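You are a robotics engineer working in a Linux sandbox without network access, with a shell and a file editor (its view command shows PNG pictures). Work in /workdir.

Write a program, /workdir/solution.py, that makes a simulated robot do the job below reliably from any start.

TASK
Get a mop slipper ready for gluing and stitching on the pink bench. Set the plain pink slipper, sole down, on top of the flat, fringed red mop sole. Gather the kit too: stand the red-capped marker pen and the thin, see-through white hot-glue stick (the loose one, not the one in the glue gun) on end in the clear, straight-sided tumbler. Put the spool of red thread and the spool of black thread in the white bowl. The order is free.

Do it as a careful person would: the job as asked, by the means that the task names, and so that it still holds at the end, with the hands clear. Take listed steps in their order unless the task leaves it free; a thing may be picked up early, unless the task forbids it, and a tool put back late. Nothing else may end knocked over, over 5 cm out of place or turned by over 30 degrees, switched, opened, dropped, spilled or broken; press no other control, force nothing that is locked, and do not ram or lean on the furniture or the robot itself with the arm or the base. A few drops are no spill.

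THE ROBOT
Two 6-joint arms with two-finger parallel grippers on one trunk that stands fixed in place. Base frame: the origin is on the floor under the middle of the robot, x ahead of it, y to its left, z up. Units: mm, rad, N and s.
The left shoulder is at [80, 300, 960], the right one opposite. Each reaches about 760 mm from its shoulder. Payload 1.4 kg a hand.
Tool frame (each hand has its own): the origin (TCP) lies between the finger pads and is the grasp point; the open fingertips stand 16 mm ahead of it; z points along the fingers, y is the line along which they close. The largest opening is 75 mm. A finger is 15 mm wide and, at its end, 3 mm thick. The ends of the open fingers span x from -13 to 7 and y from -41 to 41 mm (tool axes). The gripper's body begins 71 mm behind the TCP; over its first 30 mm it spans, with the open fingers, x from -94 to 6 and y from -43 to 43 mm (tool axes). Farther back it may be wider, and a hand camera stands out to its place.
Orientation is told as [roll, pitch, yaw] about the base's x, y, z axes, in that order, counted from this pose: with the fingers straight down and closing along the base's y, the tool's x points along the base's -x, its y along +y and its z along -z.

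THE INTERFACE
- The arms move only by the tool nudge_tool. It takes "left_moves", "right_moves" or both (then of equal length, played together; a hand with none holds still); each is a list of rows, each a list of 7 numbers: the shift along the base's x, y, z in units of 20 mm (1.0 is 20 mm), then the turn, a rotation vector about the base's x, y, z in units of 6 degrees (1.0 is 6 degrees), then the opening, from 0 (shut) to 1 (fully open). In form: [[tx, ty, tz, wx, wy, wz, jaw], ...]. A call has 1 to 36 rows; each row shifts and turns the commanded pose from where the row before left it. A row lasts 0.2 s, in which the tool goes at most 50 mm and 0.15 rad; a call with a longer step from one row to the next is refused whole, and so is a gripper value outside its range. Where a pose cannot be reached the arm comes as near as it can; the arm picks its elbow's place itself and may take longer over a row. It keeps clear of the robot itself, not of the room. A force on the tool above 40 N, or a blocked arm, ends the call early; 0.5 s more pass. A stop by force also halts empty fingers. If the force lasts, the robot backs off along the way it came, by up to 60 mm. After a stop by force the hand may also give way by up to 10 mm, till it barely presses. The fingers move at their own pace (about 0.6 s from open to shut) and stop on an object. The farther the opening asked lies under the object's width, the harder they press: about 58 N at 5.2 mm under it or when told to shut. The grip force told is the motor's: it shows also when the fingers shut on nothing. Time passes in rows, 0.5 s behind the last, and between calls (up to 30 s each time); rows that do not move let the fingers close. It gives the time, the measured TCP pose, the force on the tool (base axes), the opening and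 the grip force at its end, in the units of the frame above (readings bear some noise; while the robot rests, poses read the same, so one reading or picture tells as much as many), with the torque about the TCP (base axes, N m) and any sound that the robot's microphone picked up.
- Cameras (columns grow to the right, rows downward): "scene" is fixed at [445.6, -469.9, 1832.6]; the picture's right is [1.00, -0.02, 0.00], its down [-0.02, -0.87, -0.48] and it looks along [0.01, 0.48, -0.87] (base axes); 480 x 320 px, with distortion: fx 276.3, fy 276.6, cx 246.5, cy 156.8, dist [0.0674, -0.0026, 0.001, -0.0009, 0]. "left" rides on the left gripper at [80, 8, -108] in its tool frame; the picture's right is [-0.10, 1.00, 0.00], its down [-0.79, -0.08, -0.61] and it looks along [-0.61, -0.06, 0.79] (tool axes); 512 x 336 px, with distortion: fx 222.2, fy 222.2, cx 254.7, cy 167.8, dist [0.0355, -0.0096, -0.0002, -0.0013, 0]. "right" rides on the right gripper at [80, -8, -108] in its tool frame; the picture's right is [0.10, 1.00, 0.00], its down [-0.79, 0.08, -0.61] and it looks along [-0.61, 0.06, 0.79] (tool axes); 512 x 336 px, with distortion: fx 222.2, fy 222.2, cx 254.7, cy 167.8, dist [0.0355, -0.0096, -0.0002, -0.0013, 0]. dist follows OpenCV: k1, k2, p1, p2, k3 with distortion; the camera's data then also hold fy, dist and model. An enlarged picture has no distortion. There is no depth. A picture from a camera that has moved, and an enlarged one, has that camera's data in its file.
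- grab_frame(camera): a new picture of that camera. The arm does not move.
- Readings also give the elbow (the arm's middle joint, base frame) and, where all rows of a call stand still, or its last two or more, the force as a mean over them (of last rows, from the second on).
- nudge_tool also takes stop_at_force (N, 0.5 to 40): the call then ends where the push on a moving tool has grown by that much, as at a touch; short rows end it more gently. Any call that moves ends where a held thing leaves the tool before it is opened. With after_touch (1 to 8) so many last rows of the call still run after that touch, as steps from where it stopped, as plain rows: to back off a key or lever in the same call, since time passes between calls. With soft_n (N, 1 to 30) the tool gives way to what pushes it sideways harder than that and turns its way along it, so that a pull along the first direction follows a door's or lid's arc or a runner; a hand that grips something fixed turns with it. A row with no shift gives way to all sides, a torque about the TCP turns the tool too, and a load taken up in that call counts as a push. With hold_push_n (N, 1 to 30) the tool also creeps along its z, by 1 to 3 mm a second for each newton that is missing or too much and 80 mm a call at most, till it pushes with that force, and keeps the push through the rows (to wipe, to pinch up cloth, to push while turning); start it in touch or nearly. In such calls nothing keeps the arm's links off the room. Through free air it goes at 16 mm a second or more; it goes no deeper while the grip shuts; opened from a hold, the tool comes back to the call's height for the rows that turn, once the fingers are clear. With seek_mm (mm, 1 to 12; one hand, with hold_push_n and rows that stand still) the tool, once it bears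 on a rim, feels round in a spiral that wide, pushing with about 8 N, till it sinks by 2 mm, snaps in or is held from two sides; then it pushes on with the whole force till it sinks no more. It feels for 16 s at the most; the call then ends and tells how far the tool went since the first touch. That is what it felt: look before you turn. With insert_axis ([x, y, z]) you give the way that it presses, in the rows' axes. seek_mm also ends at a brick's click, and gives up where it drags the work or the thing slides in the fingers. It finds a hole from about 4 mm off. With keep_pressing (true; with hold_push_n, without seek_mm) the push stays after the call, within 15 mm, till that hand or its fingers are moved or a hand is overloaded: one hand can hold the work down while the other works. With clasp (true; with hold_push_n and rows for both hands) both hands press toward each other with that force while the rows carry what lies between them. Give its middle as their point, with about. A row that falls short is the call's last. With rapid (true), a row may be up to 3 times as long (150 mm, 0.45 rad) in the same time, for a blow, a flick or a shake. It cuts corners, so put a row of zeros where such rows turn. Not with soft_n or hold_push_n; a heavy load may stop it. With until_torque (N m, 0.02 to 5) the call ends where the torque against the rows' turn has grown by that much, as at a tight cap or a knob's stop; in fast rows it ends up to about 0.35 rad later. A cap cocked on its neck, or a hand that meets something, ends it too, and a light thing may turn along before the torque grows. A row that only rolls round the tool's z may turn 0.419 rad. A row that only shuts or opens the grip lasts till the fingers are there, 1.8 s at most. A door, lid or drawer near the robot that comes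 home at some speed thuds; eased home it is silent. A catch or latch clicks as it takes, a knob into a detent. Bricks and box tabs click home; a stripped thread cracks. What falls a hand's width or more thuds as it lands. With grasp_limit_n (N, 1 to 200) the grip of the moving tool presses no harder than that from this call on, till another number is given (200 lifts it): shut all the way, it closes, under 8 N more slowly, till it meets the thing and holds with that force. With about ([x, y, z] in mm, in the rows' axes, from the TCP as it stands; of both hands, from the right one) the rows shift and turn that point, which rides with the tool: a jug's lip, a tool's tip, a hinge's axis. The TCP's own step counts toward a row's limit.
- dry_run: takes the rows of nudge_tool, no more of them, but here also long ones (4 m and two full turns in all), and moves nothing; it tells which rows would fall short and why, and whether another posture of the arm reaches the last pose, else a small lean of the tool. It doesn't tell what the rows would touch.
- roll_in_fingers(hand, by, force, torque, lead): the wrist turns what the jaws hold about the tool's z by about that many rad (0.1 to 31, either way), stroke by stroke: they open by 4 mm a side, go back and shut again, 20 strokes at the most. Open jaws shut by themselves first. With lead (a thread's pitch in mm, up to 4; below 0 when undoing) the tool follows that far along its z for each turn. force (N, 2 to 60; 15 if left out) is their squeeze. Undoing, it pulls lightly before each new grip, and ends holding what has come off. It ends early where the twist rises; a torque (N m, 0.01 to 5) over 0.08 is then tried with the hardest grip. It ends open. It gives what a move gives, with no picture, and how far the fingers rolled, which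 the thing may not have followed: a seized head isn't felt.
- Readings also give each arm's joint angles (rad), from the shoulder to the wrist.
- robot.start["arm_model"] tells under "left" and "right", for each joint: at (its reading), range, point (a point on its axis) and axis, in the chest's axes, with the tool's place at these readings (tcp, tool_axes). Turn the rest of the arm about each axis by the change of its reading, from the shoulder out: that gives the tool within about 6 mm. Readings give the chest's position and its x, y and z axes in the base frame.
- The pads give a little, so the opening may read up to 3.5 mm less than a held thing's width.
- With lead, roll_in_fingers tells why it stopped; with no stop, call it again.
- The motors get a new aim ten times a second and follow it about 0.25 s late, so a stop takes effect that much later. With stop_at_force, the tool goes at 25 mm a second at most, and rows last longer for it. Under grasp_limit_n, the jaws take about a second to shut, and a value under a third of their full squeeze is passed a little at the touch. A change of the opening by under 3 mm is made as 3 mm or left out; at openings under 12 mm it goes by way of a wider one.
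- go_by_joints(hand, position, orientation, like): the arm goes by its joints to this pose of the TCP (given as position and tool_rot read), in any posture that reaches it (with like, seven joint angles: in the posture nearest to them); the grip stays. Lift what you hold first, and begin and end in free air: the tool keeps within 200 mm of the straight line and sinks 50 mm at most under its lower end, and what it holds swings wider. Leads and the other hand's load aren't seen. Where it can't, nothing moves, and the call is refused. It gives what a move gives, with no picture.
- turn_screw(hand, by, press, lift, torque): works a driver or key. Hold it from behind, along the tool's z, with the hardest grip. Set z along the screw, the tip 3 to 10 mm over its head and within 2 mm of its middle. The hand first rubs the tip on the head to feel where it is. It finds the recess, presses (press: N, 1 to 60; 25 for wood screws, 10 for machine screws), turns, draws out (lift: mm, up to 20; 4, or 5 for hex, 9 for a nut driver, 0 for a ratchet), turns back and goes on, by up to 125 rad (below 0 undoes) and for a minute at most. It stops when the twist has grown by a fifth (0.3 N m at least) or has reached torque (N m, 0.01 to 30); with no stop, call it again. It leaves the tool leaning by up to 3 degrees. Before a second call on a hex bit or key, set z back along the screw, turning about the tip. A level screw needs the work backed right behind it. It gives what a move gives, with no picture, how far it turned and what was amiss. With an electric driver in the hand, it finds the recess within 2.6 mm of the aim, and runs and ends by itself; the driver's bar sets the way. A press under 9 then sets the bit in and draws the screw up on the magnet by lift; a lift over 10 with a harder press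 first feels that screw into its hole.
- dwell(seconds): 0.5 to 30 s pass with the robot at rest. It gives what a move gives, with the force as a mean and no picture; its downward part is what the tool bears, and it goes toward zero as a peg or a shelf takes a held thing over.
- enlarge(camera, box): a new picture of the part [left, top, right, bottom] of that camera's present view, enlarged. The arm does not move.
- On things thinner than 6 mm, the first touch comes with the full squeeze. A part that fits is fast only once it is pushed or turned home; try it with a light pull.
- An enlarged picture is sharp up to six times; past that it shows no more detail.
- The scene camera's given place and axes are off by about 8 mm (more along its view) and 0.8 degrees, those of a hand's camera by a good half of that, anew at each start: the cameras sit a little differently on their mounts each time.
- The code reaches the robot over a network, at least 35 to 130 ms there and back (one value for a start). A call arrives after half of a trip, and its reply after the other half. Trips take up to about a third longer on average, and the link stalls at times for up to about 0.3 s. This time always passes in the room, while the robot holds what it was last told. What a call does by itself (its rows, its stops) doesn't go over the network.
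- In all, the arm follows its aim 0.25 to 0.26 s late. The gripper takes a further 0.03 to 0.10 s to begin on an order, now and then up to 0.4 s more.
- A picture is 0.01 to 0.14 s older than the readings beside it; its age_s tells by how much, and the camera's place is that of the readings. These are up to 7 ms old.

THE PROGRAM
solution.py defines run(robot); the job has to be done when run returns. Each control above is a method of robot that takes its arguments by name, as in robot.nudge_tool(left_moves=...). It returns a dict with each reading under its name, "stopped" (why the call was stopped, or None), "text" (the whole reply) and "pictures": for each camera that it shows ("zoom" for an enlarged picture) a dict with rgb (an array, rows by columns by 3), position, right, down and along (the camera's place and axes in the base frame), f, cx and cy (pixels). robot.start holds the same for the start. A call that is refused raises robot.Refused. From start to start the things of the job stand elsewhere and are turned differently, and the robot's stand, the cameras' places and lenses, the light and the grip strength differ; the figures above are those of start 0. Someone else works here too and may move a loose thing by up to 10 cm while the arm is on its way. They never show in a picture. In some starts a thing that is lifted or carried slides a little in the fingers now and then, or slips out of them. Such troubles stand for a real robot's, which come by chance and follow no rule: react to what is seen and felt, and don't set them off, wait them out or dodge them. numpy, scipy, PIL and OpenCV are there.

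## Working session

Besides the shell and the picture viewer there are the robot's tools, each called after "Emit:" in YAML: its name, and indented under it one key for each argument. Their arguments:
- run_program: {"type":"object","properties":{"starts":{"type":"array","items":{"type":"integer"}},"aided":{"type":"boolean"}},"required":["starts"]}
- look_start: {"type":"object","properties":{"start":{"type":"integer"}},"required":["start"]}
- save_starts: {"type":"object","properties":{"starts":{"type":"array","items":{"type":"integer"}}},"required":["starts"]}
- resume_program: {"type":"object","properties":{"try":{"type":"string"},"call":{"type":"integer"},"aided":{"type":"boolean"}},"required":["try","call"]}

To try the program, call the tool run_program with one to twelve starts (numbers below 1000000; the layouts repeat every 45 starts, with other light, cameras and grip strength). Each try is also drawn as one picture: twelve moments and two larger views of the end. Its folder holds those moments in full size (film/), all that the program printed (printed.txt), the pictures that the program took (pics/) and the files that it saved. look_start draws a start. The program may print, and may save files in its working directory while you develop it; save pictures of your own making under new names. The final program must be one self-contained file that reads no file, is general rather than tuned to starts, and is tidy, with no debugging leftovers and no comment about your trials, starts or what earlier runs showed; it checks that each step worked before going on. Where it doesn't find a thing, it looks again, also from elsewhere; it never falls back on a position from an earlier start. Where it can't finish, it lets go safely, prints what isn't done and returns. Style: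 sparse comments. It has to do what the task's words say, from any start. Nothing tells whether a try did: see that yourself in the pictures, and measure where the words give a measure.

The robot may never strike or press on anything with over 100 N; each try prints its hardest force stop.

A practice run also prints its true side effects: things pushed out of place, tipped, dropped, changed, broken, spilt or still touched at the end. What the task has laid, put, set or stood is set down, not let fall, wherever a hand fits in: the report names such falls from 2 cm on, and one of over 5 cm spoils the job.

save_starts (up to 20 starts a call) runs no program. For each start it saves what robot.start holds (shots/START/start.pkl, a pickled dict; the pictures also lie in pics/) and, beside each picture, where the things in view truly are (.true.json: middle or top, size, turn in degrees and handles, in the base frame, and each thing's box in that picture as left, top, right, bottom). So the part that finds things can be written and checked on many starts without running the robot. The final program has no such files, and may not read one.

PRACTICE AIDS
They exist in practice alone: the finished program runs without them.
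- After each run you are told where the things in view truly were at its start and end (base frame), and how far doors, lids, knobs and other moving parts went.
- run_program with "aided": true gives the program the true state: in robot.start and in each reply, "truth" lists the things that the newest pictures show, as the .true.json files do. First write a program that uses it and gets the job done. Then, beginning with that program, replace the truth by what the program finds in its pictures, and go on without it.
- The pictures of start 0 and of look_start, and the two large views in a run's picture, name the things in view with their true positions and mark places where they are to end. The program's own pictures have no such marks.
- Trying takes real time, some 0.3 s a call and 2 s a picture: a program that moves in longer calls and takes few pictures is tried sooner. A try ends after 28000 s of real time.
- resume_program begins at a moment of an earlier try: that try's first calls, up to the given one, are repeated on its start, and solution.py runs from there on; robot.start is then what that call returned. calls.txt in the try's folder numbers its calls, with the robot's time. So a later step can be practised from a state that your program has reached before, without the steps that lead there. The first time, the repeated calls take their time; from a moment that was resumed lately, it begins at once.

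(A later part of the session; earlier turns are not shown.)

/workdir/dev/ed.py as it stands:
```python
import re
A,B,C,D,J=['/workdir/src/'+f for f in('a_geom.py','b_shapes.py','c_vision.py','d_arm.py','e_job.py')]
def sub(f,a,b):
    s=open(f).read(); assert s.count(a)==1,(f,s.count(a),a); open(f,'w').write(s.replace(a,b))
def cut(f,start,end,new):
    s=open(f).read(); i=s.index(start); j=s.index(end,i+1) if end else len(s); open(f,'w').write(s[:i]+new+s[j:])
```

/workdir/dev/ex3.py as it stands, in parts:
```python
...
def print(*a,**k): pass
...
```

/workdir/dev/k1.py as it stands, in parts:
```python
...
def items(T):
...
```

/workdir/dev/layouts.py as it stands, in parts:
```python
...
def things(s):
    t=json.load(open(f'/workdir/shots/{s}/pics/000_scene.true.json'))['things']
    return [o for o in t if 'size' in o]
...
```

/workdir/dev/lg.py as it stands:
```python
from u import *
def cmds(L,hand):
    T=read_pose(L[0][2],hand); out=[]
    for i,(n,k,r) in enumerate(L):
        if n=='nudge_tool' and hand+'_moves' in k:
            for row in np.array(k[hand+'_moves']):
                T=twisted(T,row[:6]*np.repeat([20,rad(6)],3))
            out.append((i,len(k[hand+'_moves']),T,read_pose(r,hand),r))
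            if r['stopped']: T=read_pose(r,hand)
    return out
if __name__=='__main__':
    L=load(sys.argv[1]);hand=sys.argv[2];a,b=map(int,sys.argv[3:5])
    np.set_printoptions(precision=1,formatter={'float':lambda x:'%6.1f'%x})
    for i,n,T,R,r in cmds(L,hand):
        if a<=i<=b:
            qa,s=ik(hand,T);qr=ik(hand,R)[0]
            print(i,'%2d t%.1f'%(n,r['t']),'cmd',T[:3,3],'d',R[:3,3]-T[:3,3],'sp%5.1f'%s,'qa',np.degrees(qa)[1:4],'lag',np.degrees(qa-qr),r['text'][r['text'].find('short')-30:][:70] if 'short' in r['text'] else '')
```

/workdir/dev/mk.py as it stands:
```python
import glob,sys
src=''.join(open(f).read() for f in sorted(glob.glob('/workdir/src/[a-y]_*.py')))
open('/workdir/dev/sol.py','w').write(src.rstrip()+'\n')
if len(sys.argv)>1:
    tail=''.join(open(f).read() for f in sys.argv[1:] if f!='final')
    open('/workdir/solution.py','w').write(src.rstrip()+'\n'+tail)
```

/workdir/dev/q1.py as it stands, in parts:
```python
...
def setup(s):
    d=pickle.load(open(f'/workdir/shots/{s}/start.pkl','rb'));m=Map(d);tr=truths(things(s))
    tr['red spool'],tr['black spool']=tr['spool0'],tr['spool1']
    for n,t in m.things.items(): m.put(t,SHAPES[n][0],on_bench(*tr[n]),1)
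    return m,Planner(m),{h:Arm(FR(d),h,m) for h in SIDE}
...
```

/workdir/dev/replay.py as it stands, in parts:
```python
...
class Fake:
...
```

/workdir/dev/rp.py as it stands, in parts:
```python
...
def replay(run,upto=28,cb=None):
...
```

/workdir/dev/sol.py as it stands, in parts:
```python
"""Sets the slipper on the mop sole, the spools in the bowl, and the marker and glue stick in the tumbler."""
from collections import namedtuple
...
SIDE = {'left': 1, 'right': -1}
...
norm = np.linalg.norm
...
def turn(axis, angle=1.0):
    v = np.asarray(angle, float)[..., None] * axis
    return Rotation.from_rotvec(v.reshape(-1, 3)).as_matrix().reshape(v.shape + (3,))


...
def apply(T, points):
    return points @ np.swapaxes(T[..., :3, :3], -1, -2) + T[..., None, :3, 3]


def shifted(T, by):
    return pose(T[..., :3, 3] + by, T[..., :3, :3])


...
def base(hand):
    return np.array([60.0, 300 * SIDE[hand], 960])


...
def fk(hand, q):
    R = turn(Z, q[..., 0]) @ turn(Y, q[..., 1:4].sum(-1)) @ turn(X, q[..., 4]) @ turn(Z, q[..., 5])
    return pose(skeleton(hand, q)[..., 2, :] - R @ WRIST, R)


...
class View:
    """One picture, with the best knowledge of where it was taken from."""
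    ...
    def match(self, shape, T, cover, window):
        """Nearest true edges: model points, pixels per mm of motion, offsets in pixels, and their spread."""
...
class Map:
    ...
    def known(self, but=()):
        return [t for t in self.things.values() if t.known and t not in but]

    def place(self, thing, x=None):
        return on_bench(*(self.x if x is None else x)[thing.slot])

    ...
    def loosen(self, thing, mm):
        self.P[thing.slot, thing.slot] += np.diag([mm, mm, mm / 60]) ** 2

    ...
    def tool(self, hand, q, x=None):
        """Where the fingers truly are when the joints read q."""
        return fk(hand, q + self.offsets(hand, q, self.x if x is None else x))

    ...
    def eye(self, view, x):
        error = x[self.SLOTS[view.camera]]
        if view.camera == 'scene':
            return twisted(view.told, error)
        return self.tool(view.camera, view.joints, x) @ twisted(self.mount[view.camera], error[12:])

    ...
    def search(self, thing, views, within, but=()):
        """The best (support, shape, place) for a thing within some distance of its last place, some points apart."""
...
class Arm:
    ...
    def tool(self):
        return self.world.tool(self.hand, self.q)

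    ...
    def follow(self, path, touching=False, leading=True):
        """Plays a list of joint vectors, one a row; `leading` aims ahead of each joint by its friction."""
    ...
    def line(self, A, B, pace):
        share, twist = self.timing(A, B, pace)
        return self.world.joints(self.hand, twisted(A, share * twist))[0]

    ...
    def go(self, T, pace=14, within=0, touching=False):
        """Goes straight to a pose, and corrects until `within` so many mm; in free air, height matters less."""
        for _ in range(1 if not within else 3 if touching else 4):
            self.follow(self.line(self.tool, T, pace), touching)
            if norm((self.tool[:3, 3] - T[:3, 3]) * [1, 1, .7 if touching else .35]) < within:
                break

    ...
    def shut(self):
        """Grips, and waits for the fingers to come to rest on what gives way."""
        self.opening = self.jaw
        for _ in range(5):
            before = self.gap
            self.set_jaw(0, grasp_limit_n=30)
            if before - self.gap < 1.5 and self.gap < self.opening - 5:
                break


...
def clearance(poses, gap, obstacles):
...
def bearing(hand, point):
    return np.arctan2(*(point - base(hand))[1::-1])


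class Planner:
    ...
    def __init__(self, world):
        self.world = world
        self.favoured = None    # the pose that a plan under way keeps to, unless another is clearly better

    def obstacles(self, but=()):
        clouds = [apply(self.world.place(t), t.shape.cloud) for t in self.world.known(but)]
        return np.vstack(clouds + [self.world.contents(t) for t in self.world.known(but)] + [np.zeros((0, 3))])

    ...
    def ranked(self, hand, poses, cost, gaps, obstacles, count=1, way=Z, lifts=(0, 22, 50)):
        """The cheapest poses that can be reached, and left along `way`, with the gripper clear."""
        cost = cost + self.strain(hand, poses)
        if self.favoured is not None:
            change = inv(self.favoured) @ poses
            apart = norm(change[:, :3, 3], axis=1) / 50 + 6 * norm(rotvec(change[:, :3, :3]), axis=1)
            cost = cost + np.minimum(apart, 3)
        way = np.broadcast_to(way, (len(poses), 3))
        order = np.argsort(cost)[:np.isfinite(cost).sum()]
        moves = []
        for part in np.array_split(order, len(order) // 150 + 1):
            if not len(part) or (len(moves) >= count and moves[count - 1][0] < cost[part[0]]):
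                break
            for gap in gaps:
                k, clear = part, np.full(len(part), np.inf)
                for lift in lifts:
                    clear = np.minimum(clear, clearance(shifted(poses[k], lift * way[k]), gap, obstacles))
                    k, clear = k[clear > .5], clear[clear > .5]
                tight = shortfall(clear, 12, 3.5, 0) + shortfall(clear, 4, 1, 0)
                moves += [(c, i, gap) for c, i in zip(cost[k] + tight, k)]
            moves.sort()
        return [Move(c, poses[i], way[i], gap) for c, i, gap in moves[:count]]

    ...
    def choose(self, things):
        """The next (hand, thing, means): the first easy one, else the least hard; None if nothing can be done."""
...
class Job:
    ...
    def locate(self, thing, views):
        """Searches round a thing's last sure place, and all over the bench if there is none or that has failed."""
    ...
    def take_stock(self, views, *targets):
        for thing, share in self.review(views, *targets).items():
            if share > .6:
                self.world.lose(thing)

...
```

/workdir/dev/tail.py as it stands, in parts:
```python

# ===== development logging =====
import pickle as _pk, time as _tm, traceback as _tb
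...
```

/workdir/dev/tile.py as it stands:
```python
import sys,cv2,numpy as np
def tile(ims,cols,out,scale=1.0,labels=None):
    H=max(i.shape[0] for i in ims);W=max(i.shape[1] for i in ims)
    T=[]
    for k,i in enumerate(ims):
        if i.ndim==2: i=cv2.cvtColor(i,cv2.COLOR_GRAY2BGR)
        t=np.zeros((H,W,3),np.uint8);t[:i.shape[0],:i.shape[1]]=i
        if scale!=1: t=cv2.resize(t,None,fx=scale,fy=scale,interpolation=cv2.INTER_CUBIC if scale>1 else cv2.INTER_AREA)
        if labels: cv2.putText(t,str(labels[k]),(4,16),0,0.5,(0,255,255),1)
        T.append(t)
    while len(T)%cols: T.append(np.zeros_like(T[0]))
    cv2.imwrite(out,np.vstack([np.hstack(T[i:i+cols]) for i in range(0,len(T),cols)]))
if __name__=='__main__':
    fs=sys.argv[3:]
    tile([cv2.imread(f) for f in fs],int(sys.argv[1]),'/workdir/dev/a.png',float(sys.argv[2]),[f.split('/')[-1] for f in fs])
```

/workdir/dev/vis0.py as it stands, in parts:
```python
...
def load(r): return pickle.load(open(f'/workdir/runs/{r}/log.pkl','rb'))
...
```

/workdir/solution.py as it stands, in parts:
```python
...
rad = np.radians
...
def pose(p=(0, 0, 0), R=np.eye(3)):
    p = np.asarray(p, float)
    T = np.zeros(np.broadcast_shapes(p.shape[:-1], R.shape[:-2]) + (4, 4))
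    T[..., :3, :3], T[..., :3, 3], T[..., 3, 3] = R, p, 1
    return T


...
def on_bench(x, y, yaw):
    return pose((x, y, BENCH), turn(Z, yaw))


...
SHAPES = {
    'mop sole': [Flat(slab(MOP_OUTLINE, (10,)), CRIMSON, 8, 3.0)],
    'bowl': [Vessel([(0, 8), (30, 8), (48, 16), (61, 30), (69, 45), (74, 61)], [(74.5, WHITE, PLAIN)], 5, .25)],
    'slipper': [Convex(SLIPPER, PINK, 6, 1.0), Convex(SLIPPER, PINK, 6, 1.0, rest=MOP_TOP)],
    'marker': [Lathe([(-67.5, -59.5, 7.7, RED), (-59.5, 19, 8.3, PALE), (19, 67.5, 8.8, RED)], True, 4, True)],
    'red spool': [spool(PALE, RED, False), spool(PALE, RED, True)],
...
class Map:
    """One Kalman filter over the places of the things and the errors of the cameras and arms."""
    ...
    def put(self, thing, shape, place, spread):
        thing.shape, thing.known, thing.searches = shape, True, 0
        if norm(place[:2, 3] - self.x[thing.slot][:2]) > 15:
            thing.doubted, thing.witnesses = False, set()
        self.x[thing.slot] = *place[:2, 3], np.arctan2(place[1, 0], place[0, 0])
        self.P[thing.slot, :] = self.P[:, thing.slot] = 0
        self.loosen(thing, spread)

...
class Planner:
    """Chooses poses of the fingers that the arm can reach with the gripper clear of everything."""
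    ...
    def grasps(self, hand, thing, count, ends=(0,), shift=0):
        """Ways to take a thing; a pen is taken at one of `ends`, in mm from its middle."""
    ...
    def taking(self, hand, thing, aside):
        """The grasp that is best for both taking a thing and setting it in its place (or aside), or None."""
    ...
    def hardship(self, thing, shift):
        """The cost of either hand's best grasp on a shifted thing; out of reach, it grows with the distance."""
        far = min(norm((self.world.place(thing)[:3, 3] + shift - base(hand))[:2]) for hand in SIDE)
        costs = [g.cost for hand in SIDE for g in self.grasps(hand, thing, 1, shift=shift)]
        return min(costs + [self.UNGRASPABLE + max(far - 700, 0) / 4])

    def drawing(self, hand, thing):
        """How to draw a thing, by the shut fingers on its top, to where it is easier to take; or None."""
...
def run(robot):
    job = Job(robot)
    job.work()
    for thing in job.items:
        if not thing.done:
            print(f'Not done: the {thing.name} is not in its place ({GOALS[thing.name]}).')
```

```bash
cd /workdir/dev; cat > lg2.py <<'E'
import re,glob,numpy as np
rows=[]
for d in sorted(glob.glob('/workdir/runs/0[34][0-9]*')):
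    try: N=open(d+'/notes.txt').read().split('\n')
    except FileNotFoundError: continue
    if int(d.split('/')[-1][:3])<34: continue
    for j,l in enumerate(N):
        m=re.match(r'\s*(\d+) set_jaw \[0\] ->  gap (\S+) at \[(.*?)\]',l)
        g=re.match(r'\s*\d+ go \[\[(.*?)\],(\d)\] ->  err \[(.*?)\]',N[j-1])
        if m and g:
            T=np.array(g[1].split(),float);e=np.array(g[3].split(),float);p=np.array(m[3].split(),float)
            t=next((x for x in N[j:] if ' take ' in x),'')
            far=min(np.hypot(T[0]-60,T[1]-s*300) for s in ((1,) if 'left' in t else (-1,)))
            rows.append((d.split('/')[-1],int(m[1]),far,e[2],*(p-T-e),float(m[2]),t.strip()[:60]))
A=np.array([r[2:8] for r in rows])
for a,b in((0,500),(500,600),(600,650),(650,700),(700,800)):
    k=(A[:,0]>a)&(A[:,0]<=b);print(a,k.sum(),'err z',np.percentile(A[k,1],[0,10,50,90,100]).round(1),'drop',np.percentile(A[k,4],[0,5,10,50,90,100]).round(1))
for r in rows:
    if abs(r[6])>4 or 'SETBACK' in r[-1]: print(r[:2],np.round(r[2:8],1),r[-1])
E
python3 lg2.py
```

```text
0 157 err z [-3.  -0.9  1.6  3.7  5.4] drop [-4.3 -3.4 -2.9 -0.8  0.1  4.2]
500 159 err z [-7.1 -0.9  1.8  3.5  5.2] drop [-6.6 -4.2 -2.8 -1.   0.7  4.1]
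600 62 err z [-7.9 -2.5  0.6  2.8  4.8] drop [-7.5 -4.8 -3.8 -1.   2.1  5.4]
650 48 err z [-6.7 -2.3  0.7  2.7  4.6] drop [-6.8 -5.  -4.3 -1.6  1.7  3.8]
700 24 err z [-11.   -3.3  -0.    2.3   6.3] drop [-11.   -9.8  -6.3  -0.8   4.1  12.6]
('034_start2034', 133) [ 7.156e+02 -3.600e+00 -1.000e-01  3.000e-01  4.900e+00  2.680e+01] 134 take [right,red spool,False] ->
('034_start4081', 79) [ 6.105e+02  1.200e+00 -2.600e+00  6.000e-01 -5.400e+00  2.650e+01] 80 take [right,red spool,False] ->
('034_start4086', 45) [572.9   4.1  -3.8   1.4  -4.2  37.9] 46 take [left,slipper,False] ->
('034_start4090', 73) [ 5.408e+02  5.000e-01 -1.500e+00 -7.000e-01 -4.800e+00  2.590e+01] 74 take [right,red spool,False] ->
('034_start4090', 102) [ 6.554e+02 -1.700e+00 -1.600e+00 -4.000e-01 -4.600e+00  2.620e+01] 103 take [right,black spool,False] ->
('035_start4108', 84) [650.4   2.5  -1.   -0.8  -4.5  27. ] 85 take [right,red spool,False] ->
('035_start4115', 169) [ 5.065e+02  2.200e+00 -5.000e-01 -1.000e-01 -4.400e+00  1.950e+01] 170 take [right,marker,False] ->
('036_start167', 75) [ 7.075e+02  5.000e-01 -9.000e-01 -2.000e-01 -6.400e+00  2.640e+01] 76 take [right,red spool,False] ->
('036_start4144', 125) [721.1   1.3  -1.   -0.8  -4.2  26.4] 126 take [right,red spool,False] ->
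('036_start4145', 136) [ 7.05e+02 -2.50e+00  1.10e+00  3.00e-01  4.20e+00  2.66e+01] 137 take [right,red spool,False] ->
('036_start4146', 104) [ 5.104e+02  2.000e-01 -8.000e-01 -5.000e-01 -4.500e+00  2.640e+01] 105 take [right,black spool,False] ->
('037_start4151', 78) [ 5.411e+02  2.200e+00 -1.500e+00  3.000e-01 -4.300e+00  2.650e+01] 79 take [right,red spool,False] ->
('037_start4154', 118) [492.2  -2.8   0.8   1.3   4.2  26.8] 119 take [right,black spool,False] ->
('037_start4155', 76) [525.9   2.4  -1.6  -0.6  -6.1  26.2] 77 take [right,red spool,False] ->
('037_start4156', 157) [627.3   1.6  -1.3  -0.   -5.7  26.5] 158 take [right,red spool,False] ->
('037_start4156', 183) [488.2   1.9  -2.1  -0.   -4.   19.3] 184 take [right,marker,False] ->
('037_start4160', 114) [ 6.183e+02 -2.300e+00 -2.700e+00  4.000e-01 -7.500e+00  2.600e+01] 115 take [right,black spool,False] ->
('037_start4161', 79) [ 6.627e+02  2.000e+00 -1.000e+00  4.000e-01 -6.400e+00  2.600e+01] 80 take [right,red spool,False] ->
('038_start4163', 75) [569.2   0.9   0.7   0.9  -4.7  26.3] 76 take [right,red spool,False] ->
('038_start4164', 104) [ 6.304e+02  1.100e+00 -1.000e-01  1.000e-01 -4.600e+00  2.670e+01] 105 take [right,black spool,False] ->
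('038_start4166', 75) [657.3   2.2  -0.8  -0.7  -6.8  26.7] 76 take [right,red spool,False] ->
('038_start4166', 103) [ 5.922e+02  2.600e+00 -1.200e+00 -3.000e-01 -6.600e+00  2.670e+01] 104 take [right,black spool,False] ->
('038_start4167', 109) [503.6   1.3  -1.7  -1.1  -4.9  26.5] 110 take [right,black spool,False] ->
('038_start4172', 82) [ 7.08e+02 -1.60e+00  2.60e+00 -1.00e-01 -5.90e+00  2.60e+01] 83 take [right,red spool,False] ->
('038_start4173', 101) [6.336e+02 1.000e-01 1.000e+00 1.500e+00 5.400e+00 2.700e+01] 102 take [right,black spool,False] ->
('039_start4174', 107) [ 6.398e+02  2.000e-01 -1.900e+00 -2.000e-01 -4.800e+00  2.640e+01] 108 take [right,black spool,False] ->
('039_start4178', 78) [ 6.772e+02  2.500e+00 -2.000e-01 -2.000e-01 -4.100e+00  2.690e+01] 79 take [right,red spool,False] ->
('039_start4182', 78) [ 6.284e+02  2.400e+00 -9.000e-01  1.000e-01 -4.200e+00  2.670e+01] 79 take [right,red spool,False] ->
('041_start5040', 112) [557.7  -3.    1.3   0.7   4.1  26.7] 113 take [right,black spool,False] ->
('041_start5083', 79) [ 6.608e+02  2.400e+00 -4.000e-01  3.000e-01 -5.200e+00  2.590e+01] 80 take [right,red spool,False] ->
('046_start5508', 196) [ 7.057e+02 -2.000e+00 -1.600e+00  2.000e-01 -1.040e+01  2.620e+01] 197 take [right,red spool,False] ->
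('046_start5643', 236) [ 6.921e+02 -6.700e+00 -1.500e+00 -6.000e-01 -4.200e+00  2.630e+01] 237 take [right,red spool,False] ->
('046_start6024', 201) [711.8  -6.6   2.6  -1.3  12.6  26.1] 202 take [left,red spool,False] ->
('049_start6309', 134) [717.9   0.   -1.4   0.8 -11.   26.6] 135 take [right,red spool,False] ->
('049_start6309', 164) [482.6   1.7  -1.9   0.5  -4.3  16. ] 165 take [right,marker,False] ->
```

```bash
cd /workdir/dev; python3 lg.py 046_start6024 left 190 203;echo; python3 lg.py 046_start5508 right 186 198; echo; python3 lg.py 038_start4166 right 66 77
```

```text
190  7 t366.2 cmd [ 720.8   25.1  853.4] d [  -0.6   -1.4    4.3] sp  8.3 qa [  74.5   20.5   25.8] lag [   0.1    0.3    0.2   -0.5   -0.1    0.2] 
193  2 t367.3 cmd [ 718.8   24.7  856.0] d [   1.1   -1.2   -0.1] sp 10.5 qa [  73.1   23.1   24.3] lag [   0.1   -0.7    1.3   -0.5    0.1    0.2] 
194  2 t368.3 cmd [ 716.4   24.4  857.1] d [  -0.3   -0.5   -9.4] sp 11.5 qa [  72.3   24.2   24.5] lag [   0.1   -1.3    0.8   -0.1    0.3    0.2] 
195  3 t369.4 cmd [ 720.2   20.7  880.1] d [  -1.3    1.4  -10.3] sp  8.8 qa [  71.8   21.2   26.2] lag [  -0.0   -0.7   -0.3    0.0    0.1   -0.1] 
196  3 t370.6 cmd [ 715.9   22.3  845.3] d [   1.5    0.4   11.7] sp  9.8 qa [  74.2   22.4   25.0] lag [  -0.1    1.6   -1.4    0.9   -0.0   -0.2] 
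197  6 t372.3 cmd [ 713.8   22.4  821.4] d [   1.0    0.5    9.2] sp 11.0 qa [  76.0   23.8   22.7] lag [  -0.1    1.1   -0.6    0.0   -0.0    0.0] 
198  3 t373.5 cmd [ 718.1   19.4  841.9] d [  -2.1    2.8  -11.1] sp 11.3 qa [  74.3   24.0   21.9] lag [  -0.2   -0.4   -0.9    0.4   -0.2   -0.1] 
199  3 t374.6 cmd [ 718.1   19.1  850.3] d [  -3.0    3.9  -18.1] sp 10.2 qa [  73.9   22.9   23.5] lag [  -0.3   -0.6   -1.9    1.2   -0.4   -0.4] 
200  2 t376.9 cmd [ 718.1   19.1  850.3] d [  -0.6    2.1   -5.5] sp 10.2 qa [  73.9   22.9   23.5] lag [  -0.2   -0.1   -0.8    0.5   -0.3   -0.1] 
201  2 t377.8 cmd [ 718.1   19.1  850.3] d [  -0.7    2.3   -6.0] sp 10.2 qa [  73.9   22.9   23.5] lag [  -0.2   -0.1   -1.0    0.7   -0.2   -0.0] 
202  8 t380.1 cmd [ 716.7   19.6  897.1] d [  -1.4    2.7  -14.8] sp  4.6 qa [  72.3   15.3   33.0] lag [  -0.2   -0.5   -1.5    0.8   -0.2   -0.0] 
203 23 t385.6 cmd [ 531.9   61.1  921.2] d [  -0.2   -0.3   -0.1] sp 41.6 qa [  47.5   46.3   66.9] lag [   0.1    0.4   -0.7    0.7    0.3    0.3] 

186  7 t360.6 cmd [ 708.9  -24.8  858.2] d [   2.7   -1.2    9.5] sp  9.7 qa [  72.7   22.2   26.2] lag [   0.2    0.8   -0.2    0.5    0.3   -0.0] 
189  2 t362.0 cmd [ 707.3  -26.6  852.1] d [   2.5   -0.4    8.1] sp 10.2 qa [  72.8   22.8   26.2] lag [   0.2    0.1    1.1   -0.5    0.5    0.3] 
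190  2 t363.0 cmd [ 710.5  -26.7  867.7] d [  -0.3   -1.0   -6.7] sp 10.9 qa [  71.2   23.6   25.2] lag [   0.1   -1.3    1.8   -1.4    0.2    0.5] 
191  2 t363.9 cmd [ 710.8  -25.1  872.6] d [  -1.6   -2.1  -11.5] sp 11.7 qa [  70.6   24.4   24.2] lag [   0.1   -0.8   -0.2   -0.2   -0.1    0.3] 
192  2 t364.9 cmd [ 710.8  -28.5  861.2] d [   0.4   -0.4    6.9] sp  9.8 qa [  72.4   22.3   26.1] lag [   0.2    0.8   -0.5    0.2    0.5    0.2] 
193  6 t366.6 cmd [ 711.7  -29.2  837.9] d [   2.3    1.5   11.1] sp  4.9 qa [  77.5   15.8   29.8] lag [  -0.0    1.1   -0.6    0.9    0.2    0.0] 
194  2 t367.6 cmd [ 708.8  -27.3  834.6] d [   3.1   -0.2    8.9] sp  4.8 qa [  77.8   15.6   30.3] lag [   0.0    0.2    1.1   -0.4   -0.3    0.1] 
195  2 t369.5 cmd [ 708.8  -27.3  834.6] d [   1.7   -0.4   -2.0] sp  4.8 qa [  77.8   15.6   30.3] lag [   0.1   -0.8    1.0    0.0   -0.0    0.1] 
196  2 t370.4 cmd [ 708.8  -27.3  834.6] d [   1.6    0.1   -1.6] sp  4.8 qa [  77.8   15.6   30.3] lag [   0.0   -0.8    1.0    0.0    0.0    0.1] 
197  8 t372.6 cmd [ 708.4  -28.1  882.1] d [  -1.1   -1.1  -14.4] sp 13.9 qa [  68.5   26.6   24.0] lag [  -0.1   -1.9    1.8   -1.6   -0.4    0.3] 
198 16 t376.6 cmd [ 573.8   24.8  930.0] d [  -1.0   -2.9  -12.2] sp 16.0 qa [  54.7   28.6   56.6] lag [   0.3   -1.1    0.1   -0.5    0.3   -0.2] 

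66  2 t142.9 cmd [ 670.1  -58.5  896.4] d [   1.2   -3.1    8.0] sp  8.4 qa [  65.9   20.7   46.2] lag [   0.4    0.9   -0.4    0.0    0.3    0.4] 
67  7 t144.9 cmd [ 669.8  -60.1  842.6] d [   1.1   -1.7    9.9] sp 11.7 qa [  69.6   24.5   41.0] lag [   0.3    1.4   -1.0    0.5    0.3   -0.2] 
68  2 t145.8 cmd [ 671.8  -61.7  844.4] d [   0.6   -0.2    6.0] sp 10.5 qa [  70.1   23.2   41.8] lag [   0.1    0.9   -0.8    0.5    0.1   -0.3] 
71  2 t147.4 cmd [ 672.9  -61.4  862.7] d [  -0.9   -1.2  -11.7] sp 11.0 qa [  68.1   23.7   41.9] lag [   0.0   -0.8   -0.7    0.8   -0.3   -0.3] 
72  2 t148.4 cmd [ 674.5  -63.1  867.6] d [  -1.9    0.1   -9.9] sp 10.7 qa [  67.8   23.4   42.1] lag [  -0.1   -1.1    0.7   -0.7   -0.3   -0.2] 
73  6 t150.2 cmd [ 672.9  -65.9  825.7] d [   1.0    1.0   10.3] sp 14.3 qa [  70.4   27.0   37.2] lag [  -0.1    1.3   -0.8    0.4   -0.1    0.0] 
74  2 t152.0 cmd [ 672.9  -65.9  825.7] d [  -0.3    1.3    4.3] sp 14.3 qa [  70.4   27.0   37.2] lag [  -0.2    0.4    0.2   -0.5   -0.2    0.1] 
75  2 t153.0 cmd [ 672.9  -65.9  825.7] d [  -0.3    1.1    4.0] sp 14.3 qa [  70.4   27.0   37.2] lag [  -0.1    0.4    0.2   -0.4   -0.1    0.1] 
76  8 t155.2 cmd [ 668.9  -57.8  885.1] d [  -0.8   -2.1  -11.5] sp  8.1 qa [  67.2   20.3   46.4] lag [   0.2   -0.7   -0.7    0.6   -0.0   -0.1] 
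77 13 t158.8 cmd [ 568.1    1.0  892.1] d [   0.2   -0.9    9.0] sp 70.6 qa [  43.6   60.6   29.5] lag [   0.2    1.0    0.1   -0.6    0.5    0.2] 
```

```bash
cd /workdir/dev; cat > lg3.py <<'E'
from lg import *
import re,glob
rows=[]
for d in sorted(glob.glob('/workdir/runs/0[34][0-9]*')):
    if int(d.split('/')[-1][:3])<32: continue
    try: N=open(d+'/notes.txt').read().split('\n'); L=load(d.split('/')[-1])
    except FileNotFoundError: continue
    C={h:{c[0]:c for c in cmds(L,h)} for h in SIDE}
    for j,l in enumerate(N):
        m=re.match(r'\s*(\d+) set_jaw \[0\] ->  gap (\S+) at \[(.*?)\]',l)
        g=re.match(r'\s*\d+ go \[\[(.*?)\],(\d)\] ->  err \[(.*?)\]',N[j-1])
        if not(m and g): continue
        ll=next(x for x in N[j::-1] if 'last_look' in x); h,name=re.search(r'\[(\w+),([\w ]+),',ll).groups()
        i=int(m[1])-1; i0=int(N[j-2].split()[0])
        if i0 not in C[h]: continue
        T=np.array(g[1].split(),float);e=np.array(g[3].split(),float);p=np.array(m[3].split(),float)
        far=norm(T[:2]-base(h)[:2]); F=turn(Z,bearing(h,T))
        pre=C[h][i-1]; first=C[h][i0]
        e1=e+first[3][:3,3]-pre[3][:3,3]
        rows.append((d.split('/')[-1],i,name,far,i-i0,T[2]-800,*(e1@F),*(e@F),pre[2][2,3]-pre[3][2,3],*((p-T)@F),float(m[2])))
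pickle.dump(rows,open('lg3.pkl','wb'))
E
python3 lg3.py; cat > lg4.py <<'E'
import pickle,numpy as np
np.set_printoptions(precision=1,suppress=True,linewidth=200,formatter={'float':lambda x:'%5.1f'%x})
R=pickle.load(open('lg3.pkl','rb'))
for nm in('spool','marker','slipper'):
  A=np.array([r[3:] for r in R if nm in r[2]])
  for a,b in((0,550),(550,680),(680,800)):
    k=(A[:,0]>a)&(A[:,0]<=b)
    if k.sum()<2: continue
    B=A[k];print(nm,a,k.sum(),'iters',np.bincount(B[:,1].astype(int))[1:],'first mean',B[:,3:6].mean(0),'sd',B[:,3:6].std(0),'| last sd',B[:,6:9].std(0),'| shut mean',B[:,10:13].mean(0),'sd',B[:,10:13].std(0))
print('name far iters h | e1 | e | cmd-read | after shut | gap')
for r in R:
    if 'spool' in r[2] and (r[5]+r[15]>40 or r[12]>4 or r[16]<20 or r[16]>28): print(r[0][:3],r[0][9:],r[1],np.array(r[3:]))
E
python3 lg4.py
```

```text
spool 0 49 iters [38  5  6] first mean [ -0.4  -0.0   0.6] sd [  1.0   0.8   1.9] | last sd [  1.1   0.5   1.5] | shut mean [ -0.7   0.2  -1.6] sd [  1.1   0.9   1.6]
spool 550 105 iters [48 21 36] first mean [ -0.6   0.1  -0.0] sd [  1.4   1.4   3.8] | last sd [  1.0   0.7   2.3] | shut mean [ -0.1   0.0  -1.5] sd [  1.3   0.8   2.8]
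spool 680 38 iters [12 14 12] first mean [ -0.2   0.2   1.5] sd [  1.5   2.1   5.1] | last sd [  1.0   0.6   3.0] | shut mean [  0.4  -0.1  -1.0] sd [  1.8   1.1   5.0]
marker 0 99 iters [72  9 18] first mean [ -0.5   0.1   0.1] sd [  1.3   1.2   1.8] | last sd [  1.1   0.6   1.4] | shut mean [ -0.7  -0.0  -1.1] sd [  1.4   0.8   1.7]
marker 550 6 iters [6] first mean [ -0.5  -0.3  -0.2] sd [  0.5   0.4   1.1] | last sd [  0.5   0.4   1.1] | shut mean [ -0.3  -0.5  -0.8] sd [  0.7   0.8   0.8]
slipper 0 37 iters [ 2  2 33] first mean [  1.4  -0.6   4.2] sd [  1.0   1.7   1.0] | last sd [  0.8   0.5   0.9] | shut mean [  1.2   0.2   0.7] sd [  0.9   0.9   1.0]
slipper 550 58 iters [ 5  3 50] first mean [  1.3   0.1   4.6] sd [  1.3   2.0   2.0] | last sd [  0.8   0.6   1.4] | shut mean [  1.2  -0.2   0.8] sd [  1.5   1.0   1.8]
name far iters h | e1 | e | cmd-read | after shut | gap
033 4070 99 [625.2   3.0  39.0   0.2   2.5   3.9   2.2  -0.9  -1.3   4.7   2.4  -1.0  -3.0  26.5]
033 4073 76 [571.2   3.0  39.5  -2.1   0.6  -6.3  -0.4  -0.2  -3.6   6.7  -1.9  -0.9  -2.6  26.2]
033 4076 89 [655.4   3.0  38.4   1.8  -0.1   1.4   1.4  -0.7   4.6   7.8   1.5  -0.6   4.1  27.1]
034 2034 132 [715.6   3.0  40.5  -1.2   0.7  -3.7  -0.6   0.6  -3.6  13.1  -0.6   0.9   1.3  26.8]
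034 4070 105 [614.8   3.0  38.7  -2.0   0.8  -3.2  -1.5   0.4  -7.9   5.6  -3.3   0.6  -8.3  26.5]
034 4081 109 [610.9   1.0  39.2   0.2   1.0   0.6   0.2   1.0   0.6  -1.6   0.1   1.0   1.0  26.7]
034 4084 87 [720.6   3.0  40.5  -2.4   2.4  -3.1   1.1  -0.8   5.3   4.8   2.8  -0.4   4.8  27.0]
034 4085 58 [661.3   3.0  38.5  -1.2   1.4   2.8  -1.6   1.9  -4.7   9.7  -2.4   1.7  -6.3  26.5]
034 4086 114 [613.9   3.0  39.2  -2.4   2.0  -7.8  -0.0   1.3   0.6   9.2  -0.5   1.2   0.1  26.6]
034 4088 134 [631.9   3.0  30.5   1.0  -0.3   4.1  -1.0  -0.5  -3.7   6.8   0.5  -0.5  -3.2  26.2]
035 4092 77 [627.0   3.0  39.0  -0.5  -0.9   1.4   3.4  -0.6   2.5   8.1   3.3  -0.9   3.0  26.8]
035 4099 133 [720.0   1.0  40.5   0.2  -0.7   2.4   0.2  -0.7   2.4  -5.0   1.3  -1.2   6.2  26.5]
035 4102 108 [707.5   2.0  40.5   3.0  -0.6  12.4  -0.4  -0.1   1.5 -10.1  -0.5   0.1   1.5  26.7]
035 4108 109 [593.6   2.0  31.5  -1.4  -1.3  -1.5  -0.9  -0.3  -0.8   8.8   1.6   0.3   1.6  26.1]
035 4115 78 [626.5   3.0  39.0   0.7   0.9   1.0  -1.1  -0.4  -4.0  12.1  -0.7  -0.5  -0.9  26.8]
035 4115 111 [616.9   3.0  38.7  -5.7   1.1 -22.2  -0.9   0.7  -0.6   2.9  -1.5  -0.2   2.6  26.8]
036 4141 79 [669.6   3.0  38.4   0.7  -1.8   3.4  -0.9   0.2  -6.2  10.1  -1.7  -0.0  -5.0  26.9]
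036 4141 112 [560.8   3.0  31.5  -3.4  -2.5  -6.5   0.8  -0.6  -0.9   9.5   2.5  -0.3   1.5  26.2]
036 4142 79 [603.9   3.0  31.2  -2.3   0.4  -2.2  -1.4  -0.7  -2.5   5.5  -2.2  -0.9  -3.8  25.8]
036 4142 110 [534.4   3.0  39.7  -1.6  -0.8  -4.5  -0.5   0.9  -0.7   9.1   0.4   1.1   0.8  26.8]
036 4143 80 [649.1   3.0  30.7  -2.2  -3.6  -6.3  -0.8  -1.1  -1.8  11.4  -0.3  -0.8   0.1  26.4]
036 4145 135 [705.0   3.0  40.5   1.4   0.5   4.3  -0.7  -0.3  -2.5  11.2   0.5  -0.2   1.7  26.6]
036 4146 75 [595.4   3.0  39.2   1.0  -0.8   4.6   0.8  -0.7  -0.3   6.5   0.9  -1.2  -0.2  26.8]
036 4147 78 [708.2   1.0  40.9  -0.4   0.0   0.0  -0.4   0.0   0.0  -8.0  -0.5   1.2   0.0  26.8]
036 4148 80 [680.8   2.0  38.5  -0.6   0.9  -3.3   0.5   0.5   2.6   1.1   1.2   0.1   2.9  27.0]
036 4148 108 [587.3   2.0  39.5  -0.8   0.4  -5.6  -0.2   0.0   0.9   8.2  -0.0   0.5   4.2  27.0]
037 4151 105 [539.5   1.0  39.8  -0.3  -0.7   1.5  -0.3  -0.7   1.5   7.2   0.5  -1.1   2.9  26.9]
037 4152 146 [726.7   3.0  37.8   1.9   5.2   5.0   1.9  -1.3   6.3  -1.3   2.7  -5.3   9.6  25.9]
037 4154 117 [492.2   3.0  39.7   2.9  -0.3   0.6  -1.9  -0.3  -2.8   9.6  -0.6   0.6   1.4  26.8]
037 4157 93 [626.5   3.0  39.0  -2.1   1.9   1.9  -0.3   1.1  -1.6   7.9   0.1   0.7  -2.0  26.7]
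037 4157 123 [522.0   2.0  31.8  -1.6  -2.2  -4.1  -0.9  -0.1  -0.8   4.6   0.5  -0.2  -0.4  26.0]
038 4164 75 [587.8   3.0  39.5  -0.8  -1.4  -4.6   0.2   0.2   0.9  10.6   0.3   1.6   3.8  26.7]
038 4165 81 [615.0   3.0  39.0  -3.2   0.7  -0.1  -1.0   0.8  -2.3   4.5   0.6   0.4  -0.1  26.8]
038 4168 80 [647.1   3.0  38.7   0.6   5.0  -1.4  -1.6  -0.5  -3.0   9.1  -0.5  -1.3  -0.9  26.9]
038 4171 133 [610.7   3.0  39.2   1.6  -1.1   2.1  -0.4   1.1   0.8   6.5   1.1   1.0   4.0  26.8]
038 4172 113 [606.8   3.0  39.2   1.5  -0.5   4.6   1.4  -0.7   2.1   2.5   1.4  -1.2   2.0  26.8]
038 4173 100 [633.6   3.0  39.0  -1.6  -0.5  -4.0  -0.2   0.4   0.1   8.5   1.2   1.5   5.5  27.0]
039 4178 134 [633.1   3.0  30.5  -3.2   0.8  -7.4   0.2  -0.3   1.0   8.6   0.5  -0.3   1.6  26.6]
039 4179 194 [719.6   2.0  38.0   0.9  -0.3   7.6   0.2  -0.4  -1.1  -8.2   3.7  -0.4   2.7  26.0]
039 4180 131 [654.0   3.0  38.4  -0.6   4.3   2.2   1.2  -1.4  -2.3  12.0   3.3  -1.4   1.5  26.7]
039 4181 135 [649.5   3.0  38.0   2.0  -1.2   4.7  -1.3  -1.2  -6.6   6.0  -1.2  -0.9  -6.6  26.2]
039 4183 74 [661.1   3.0  30.7  -0.7   2.2   3.8  -0.5  -0.5  -3.3  10.8   0.8  -1.0   0.0  26.2]
039 4183 108 [405.8   3.0  39.7  -3.0  -0.2  -2.7   0.3   0.2  -0.9   4.8   0.3   0.3  -0.9  26.7]
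039 4224 202 [712.8   3.0  38.0  -1.9  -3.7  -4.9  -0.5  -1.1  -1.9   8.1   0.1  -0.6  -2.1  26.4]
041 5040 74 [591.4   1.0  39.5  -0.2   0.9   0.7  -0.2   0.9   0.7  -0.1   0.3   0.3   1.7  26.7]
041 5040 111 [557.7   3.0  39.2  -1.1   1.3  -4.2  -0.5   0.7  -3.0  11.4   1.0   0.8   1.1  26.7]
041 5044 139 [721.6   2.0  40.5  -1.0  -3.2   1.8   0.1  -0.5   1.4  -8.5  -0.4  -0.3   0.2  26.5]
046 5083 82 [660.8   3.0  30.7  -1.1  -0.4   1.3   2.2   0.2   0.7  10.8   3.9   0.2   3.6  26.2]
046 5083 127 [405.9   3.0  39.7  -0.6   0.3   2.6   1.5   0.7   1.6  -3.1   2.4   0.5   1.7  26.9]
046 5463 218 [692.7   2.0  38.2  -5.4   1.2 -16.6   0.6   1.0   2.0  -2.5   0.3   1.1   2.4  26.8]
046 5508 80 [613.5   3.0  39.0  -0.9  -0.5   3.1   1.0   0.2  -1.0   4.7   1.5   0.1  -0.8  26.7]
046 5889 183 [741.8   1.0  39.7   0.4  -0.7   0.9   0.4  -0.7   0.9  -4.6   0.4  -0.5   3.8  26.3]
046 5979 225 [692.4   1.0  23.3   0.5   0.1   2.6   0.5   0.1   2.6  -7.9   1.4   0.2   0.4  45.2]
046 6024 200 [711.8   3.0  38.0  -2.8  -0.3  -8.2  -2.6  -0.1  -6.6  18.1   0.3  -0.3   6.0  26.1]
047 5134 99 [700.4   3.0  38.4   1.1  -2.0   4.4   0.5   0.0  -0.2  11.1   0.5   0.3   3.5  26.8]
```

```bash
cd /workdir/dev; cat > wd.py <<'E'
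"""world at the k-th choose of a logged run (exact replay with that run's own source)"""
from u import *
import types,replay
def world_at(run,k):
    f='/workdir/dev/w_%s_%d.pkl'%(run,k); L=load(run)
    if not os.path.exists(f):
        m=types.ModuleType('old'); exec(open(f'/workdir/runs/{run}/solution.py').read().split('# ===== development')[0],m.__dict__)
        n=[0]; ch=m.Planner.choose; S={}
        def c(self,things):
            n[0]+=1
            if n[0]==k:
                w=self.world; S.update(x=w.x,P=w.P,front=w.front,T={t.name:(t.known,t.stowed,t.done,m.SHAPES[t.name].index(t.shape),t.tries) for t in w.things.values()}); raise replay.End('ok')
            return ch(self,things)
        m.Planner.choose=c
        try: m.run(replay.Fake(L))
        except replay.End as e: print(e)
        pickle.dump(S,open(f,'wb'))
    S=pickle.load(open(f,'rb')); w=Map(L[0][2]); w.x,w.P,w.front=S['x'],S['P'],S['front']
    for n,(a,b,c,d,e) in S['T'].items():
        t=w.things[n]; t.known,t.stowed,t.done,t.shape,t.tries=a,b,c,SHAPES[n][d],e
    return w
def ms(m): return m and 'c%.1f p%s pitch%.0f tilt%.0f gap%.0f %s'%(m.cost,m.pose[:3,3].round(),np.degrees(np.arccos(-m.pose[2,2])),np.degrees(np.arcsin(m.pose[2,1])),m.gap,'' if m.haul is None else m.haul.round())
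if __name__=='__main__':
    w=world_at('049_start6309',4); p=Planner(w); t=w.things['red spool']
    print(ms(p.taking('right',t,False)),ms(p.drawing('right',t)),p.hardship(t,0))
    w.put(t,SHAPES[t.name][1],on_bench(754,-123,rad(90)),1)
    for h in SIDE: print(h,[ms(m) for m in p.grasps(h,t,2)],ms(p.taking(h,t,False)),ms(p.drawing(h,t)))
E
time python3 wd.py
```

```text
ok
c10.1 p[749. -96. 840.] pitch60 tilt14 gap64  None 5.766192640094406
left [] None None
right [] None c3.2 p[ 748. -127.  832.] pitch60 tilt-33 gap0 [-48. -12.   0.]
real	1m22.886s
user	1m27.130s
sys	0m1.936s
```

```bash
cd /workdir/dev; cmp ../solution.py ../solution_048.py.bak; ls ../runs/048_start6309/ ; ls ../runs/048_start6309/pics | wc -l; cat ../runs/048_start6309/pics/172_zoom.json; ls w_*
```

```text
calls.txt
film
film.png
pics
printed.txt
solution.py
166
{"position": [874.1, -1061.1, 1801.5], "right": [0.9529, 0.3034, 0.0], "down": [0.194, -0.6092, -0.7689], "along": [-0.2333, 0.7327, -0.6393], "f": 1345.0, "cx": 32.5, "cy": 28.9, "age_s": 0.028}w_049_start6309_4.pkl
```

```bash
cd /workdir/dev; mkdir -p keep6309; cp ../runs/048_start6309/pics/{17,18,21,22,23}* keep6309/; cat > wd2.py <<'E'
from wd import *
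import json
w=world_at('049_start6309',4); L=load('049_start6309')
V=pickle.load(open('/workdir/runs/049_start6309/views.pkl','rb')); plain=next(v[7] for v in V if v[1]=='scene')
def vw(n):
    j=json.load(open(f'keep6309/{n}_zoom.json')); j['rgb']=cv2.imread(f'keep6309/{n}_zoom.png')[:,:,::-1]
    v=View(j,'scene'); v.plain=plain; v.pose=w.eye(v,w.x); return v
job=Job.__new__(Job); job.world=w; job.arms={}; t=w.things['red spool']; t.witnesses={'scene','right'}; t.tries=1
w.loosen(t,8)
s0=w.search
def s(*a):
    r=s0(*a); print('search',a[0].name,a[2],r[0],r[1] and r[1].lying,None if r[2] is None else r[2][:3,3]); return r
w.search=s
views=[vw(171),vw(172)]
job.take_stock(views,t,w.things['bowl']); print(t.known,w.x[t.slot],t.shape.lying)
views=[vw(n) for n in range(173,181)]; t.searches=1
job.take_stock(views); print(t.known,w.x[t.slot])
if not t.known: job.locate(t,views)
print(t.known,w.x[t.slot],t.shape.lying,[x.name for x in w.known()])
p=Planner(w)
for h in SIDE: print(h,[ms(m) for m in p.grasps(h,t,2)],ms(p.taking(h,t,False)),ms(p.drawing(h,t)))
E
time python3 wd2.py
```

```text
search red spool 140 0.4919323101141283 False [ 758.33 -128.31  800.  ]
False [756.1  -94.12   0.  ] False
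False [756.03 -94.06   0.  ]
search red spool 280 0.5873287349408912 False [ 757.87 -128.03  800.  ]
True [ 757.87 -128.03    0.  ] False ['mop sole', 'bowl', 'slipper', 'marker', 'red spool', 'tumbler']
left [] None None
right ['c4.7 p[ 750. -130.  840.] pitch60 tilt-14 gap64 ', 'c4.7 p[ 750. -129.  840.] pitch60 tilt14 gap64 '] c9.0 p[ 750. -129.  840.] pitch60 tilt14 gap64  None
real	0m4.143s
user	0m4.385s
sys	0m0.160s
```

```bash
cd /workdir/dev; head -c 700 layouts.py; ls -t q*.py p*.py w*.py x*.py y*.py z*.py | head -30 | tr '\n' ' '; echo; grep -l "choose" *.py | tr '\n' ' '; cat q3.py | head -50; ls ../shots | wc -l
```

```text
import json,pickle,numpy as np,cv2
def things(s):
    t=json.load(open(f'/workdir/shots/{s}/pics/000_scene.true.json'))['things']
    return [o for o in t if 'size' in o]
if __name__=='__main__':
  from collections import defaultdict
  R=defaultdict(list)
  tiles=[]
  for s in range(48):
    T=things(s)
    im=np.full((300,400,3),255,np.uint8)
    sc=0.3
    P=lambda x,y:(int(200-(y-50)*sc),int(290-(x-300)*sc*1.0))
    for o in T:
        R[o['name']].append(o['centre']+o['size']+[o['yaw'],o['tilt']])
        c=o['centre'];a=np.radians(o['yaw']);u=np.array([np.cos(a),np.sin(a)]);v=np.array([-u[1],u[0]])
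        if o['name'] in('tumbler','white bowl','thread spool'):
            cv2.circle(imwd2.py wd.py z3.py z2.py z1.py y2.py y1.py q7.py q6.py x14.py q5.py q1.py x13.py x12.py q4.py x10.py x11.py x9.py x8.py x7.py x6.py x5.py x4.py x3.py x2.py x1.py q3.py w7.py w6.py w5.py 
dr.py e4.py e6.py force.py force2.py force3.py q1.py sol.py sol_new.py tail.py wd.py """planner sim with one thing moved at random"""
from q1 import *
def job(a):
    s,seed=a;rng=np.random.default_rng(seed);info=[]
    def move(m):
        for _ in range(200):
            t=list(m.things.values())[rng.integers(8)];ang=rng.uniform(0,6.283);d=rng.uniform(55,100)*np.array([np.cos(ang),np.sin(ang),0])
            others=np.vstack([apply(m.place(o),o.shape.cloud) for o in m.known([t])])[:,:2];tree=cKDTree(others);c=apply(m.place(t),t.shape.cloud)
            if min(tree.query((c+k*d)[:,:2])[0].min() for k in np.linspace(.1,1,10))<8: continue
            x=(c+d)[:,0];y=(c+d)[:,1]
            front=450 if min(m.x[o.slot][0] for o in m.known())<500 else 470
            if x.min()<front-10 or y.min()<-560 or y.max()>600: continue
            m.x[t.slot][:2]+=d[:2];info.append('%s %s->%s'%(t.name,d[:2].round(),m.x[t.slot][:2].round()));return
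    return sim(s,move)+' seed %d '%seed+info[0]
if __name__=='__main__':
    for o in Pool(2).imap(job,[(k%45,k) for k in range(int(sys.argv[1]),int(sys.argv[2]))]): print(o,flush=True)
70
```

```bash
cd /workdir/dev; cat q1.py; wc -l q3.txt; grep -c FAIL q3.txt; grep "FAIL\|LEFT\|left:" q3.txt | head -20 | cut -c1-200; head -3 q3.txt
```

```text
from u import *
from layouts import things
from multiprocessing import Pool
class FR:
    def __init__(s,d): s.start=d
def setup(s):
    d=pickle.load(open(f'/workdir/shots/{s}/start.pkl','rb'));m=Map(d);tr=truths(things(s))
    tr['red spool'],tr['black spool']=tr['spool0'],tr['spool1']
    for n,t in m.things.items(): m.put(t,SHAPES[n][0],on_bench(*tr[n]),1)
    return m,Planner(m),{h:Arm(FR(d),h,m) for h in SIDE}
def desc(h,m,T):
    q=m.joints(h,T)[0];return 'p%dr%d'%(np.degrees(np.arccos(-T[2,2])),np.degrees(q[5]))
def sim(s,move=None):
    cv2.setNumThreads(1)
    m,pl,arms=setup(s);o='%2d'%s;t0=time.time()
    if move: move(m)
    todo=[m.things[n] for n in GOALS]
    for _ in range(9):
        if not todo: break
        c=pl.choose(todo)
        if not c: break
        h,t,means=c;arm=h;n=t.name;t.tries+=.5 if means=='draw' else 1;aside=means=='aside'
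        if means=='draw':
            g=pl.drawing(arm,t);o+=' | DRAW %s %s %.0f %s %s tip%s'%(n[:2],h,g.cost,desc(h,m,g.pose),g.haul[:2].round(),(apply(g.pose,16*Z)[0]-m.place(t)[:3,3]).round());m.x[t.slot][:2]+=.8*g.haul[:2];continue
        g=pl.taking(arm,t,aside);grip=seated(t.shape,inv(g.pose)@m.place(t))[0];p=pl.setting(h,t,grip,aside);T=p.pose@grip
        if g.cost>=8 or aside: o+=' | %s%s%s %.0f+%.0f %s>%s'%('ASIDE '*aside,n[:2],'L'*(h=='left' and n!='slipper'),g.cost-p.cost,p.cost,desc(h,m,g.pose),desc(h,m,p.pose))
        else: o+=' '+n[0]+'L'*(h=='left' and n!='slipper')
        if aside or n=='slipper': m.put(t,SHAPES[n][-1] if not aside else t.shape,T,1)
        else: t.known=False;t.stowed=shifted(T,-m.place(m.things[GOALS[n]])[:3,3])
        if not aside: todo.remove(t)
    return o+(' FAIL %s'%[t.name for t in todo] if todo else '')+' %.0fs'%(time.time()-t0)
if __name__=='__main__':
    for o in Pool(2).imap(sim,list(map(int,sys.argv[1:])) or range(45)): print(o,flush=True)
112 q3.txt
3
28 s g | bl 9+1 p54r38>p49r5 m FAIL ['red spool'] 22s seed 73 tumbler [-22.  63.]->[ 632. -159.]
 9 s bL g m FAIL ['red spool'] 12s seed 99 red spool [ 81. -14.]->[ 837. -110.]
16 s b g m FAIL ['red spool'] 11s seed 106 red spool [59. 15.]->[ 772. -147.]
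 0 s r b g m 12s seed 0 tumbler [-7. 56.]->[ 582. -278.]
 1 s r b g m 10s seed 1 marker [ 59. -19.]->[ 567. -418.]
 2 s r b g m 12s seed 2 slipper [69. 45.]->[716. 180.]
```

```bash
cd /workdir/dev; python3 - <<'E'
from ed import *
sub(D,"""        for _ in range(1 if not within else 3 if touching else 4):
            self.follow(self.line(self.tool, T, pace), touching)
""","""        lowest = T[2, 3] - 6 * touching
        for _ in range(1 if not within else 3 if touching else 4):
            self.follow(self.line(self.tool, T, pace), touching)
            # Down at a thing, a little too low is better than a correction that overshoots.
            T = shifted(T, (np.clip(self.tool[2, 3], lowest, T[2, 3]) - T[2, 3]) * Z)
""")
sub(D,"""        self.opening = self.jaw
        for _ in range(5):
""","""        # An arm that is aimed higher than it stands may creep up meanwhile.
        if fk(self.hand, self.aim)[2, 3] > fk(self.hand, self.reading)[2, 3] + 2:
            self.follow([self.reading], touching=True, leading=False)
        self.opening = self.jaw
        for _ in range(5):
""")
sub(D,"""        self.favoured = None    # the pose that a plan under way keeps to, unless another is clearly better
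""","""        self.favoured = None    # the pose that a plan under way keeps to, unless another is clearly better
        self.leeway = 0         # so many mm of the gripper's padding are given up when there is no other way
""")
sub(D,"""                    clear = np.minimum(clear, clearance(shifted(poses[k], lift * way[k]), gap, obstacles))
""","""                    clear = np.minimum(clear, clearance(shifted(poses[k], lift * way[k]), gap, obstacles) + self.leeway)
""")
E
python3 mk.py; cat > q8.py <<'E'
"""stuck rate of a toppled / moved red spool, by leeway"""
from q1 import *
def job(s):
    cv2.setNumThreads(1); rng=np.random.default_rng(s); m,pl,arms=setup(s%45); out=[]
    for n in('black spool','marker','glue stick'): m.things[n].known=False
    sl=m.things['slipper']; m.put(sl,SHAPES['slipper'][1],m.place(m.things['mop sole']),1)
    t=m.things['red spool']; x0=m.x[t.slot][:2].copy(); tree=cKDTree(np.vstack([c[c[:,2]<845] for c in [pl.obstacles([t])]])[:,:2])
    for k in range(6):
        a=rng.uniform(0,6.283); lying=k<4; d=(30 if k<3 else rng.uniform(55,100))*np.array([np.cos(a),np.sin(a)])
        m.put(t,SHAPES[t.name][lying],on_bench(*(x0+d),a),1)
        if tree.query(apply(m.place(t),t.shape.cloud)[:,:2])[0].min()<3: continue
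        r=[]
        for lw in(0,4,8):
            pl.leeway=lw; c=pl.choose([t]); r.append(c and c[2])
            if c: break
        out.append((s,k,(x0+d).round(),int(min(norm(x0+d-base(h)[:2]) for h in SIDE)),r))
    return out
if __name__=='__main__':
    n=0
    for o in Pool(2).imap(job,range(45)):
        for x in o:
            n+=1
            if not x[-1][0]: print(x,flush=True)
    print(n)
E
time timeout 560 python3 q8.py
```

```text
(4, 0, array([ 795., -132.]), 754, [None, None, 'draw'])
(4, 2, array([ 797., -125.]), 757, [None, None, None])
(4, 3, array([839., -81.]), 809, [None, None, None])
(4, 5, array([810., -37.]), 794, [None, None, None])
(5, 0, array([ 764., -167.]), 716, [None, None, 'draw'])
(5, 1, array([ 765., -167.]), 717, [None, None, 'draw'])
(9, 4, array([ 837., -144.]), 792, [None, 'draw'])
(16, 4, array([ 806., -149.]), 761, [None, None, 'draw'])
(18, 3, array([866.,  60.]), 840, [None, None, None])
(32, 4, array([ 866., -261.]), 806, [None, None, None])
(39, 4, array([780., -73.]), 754, [None, None, None])
255
real	2m10.914s
user	4m11.345s
sys	0m6.382s
```

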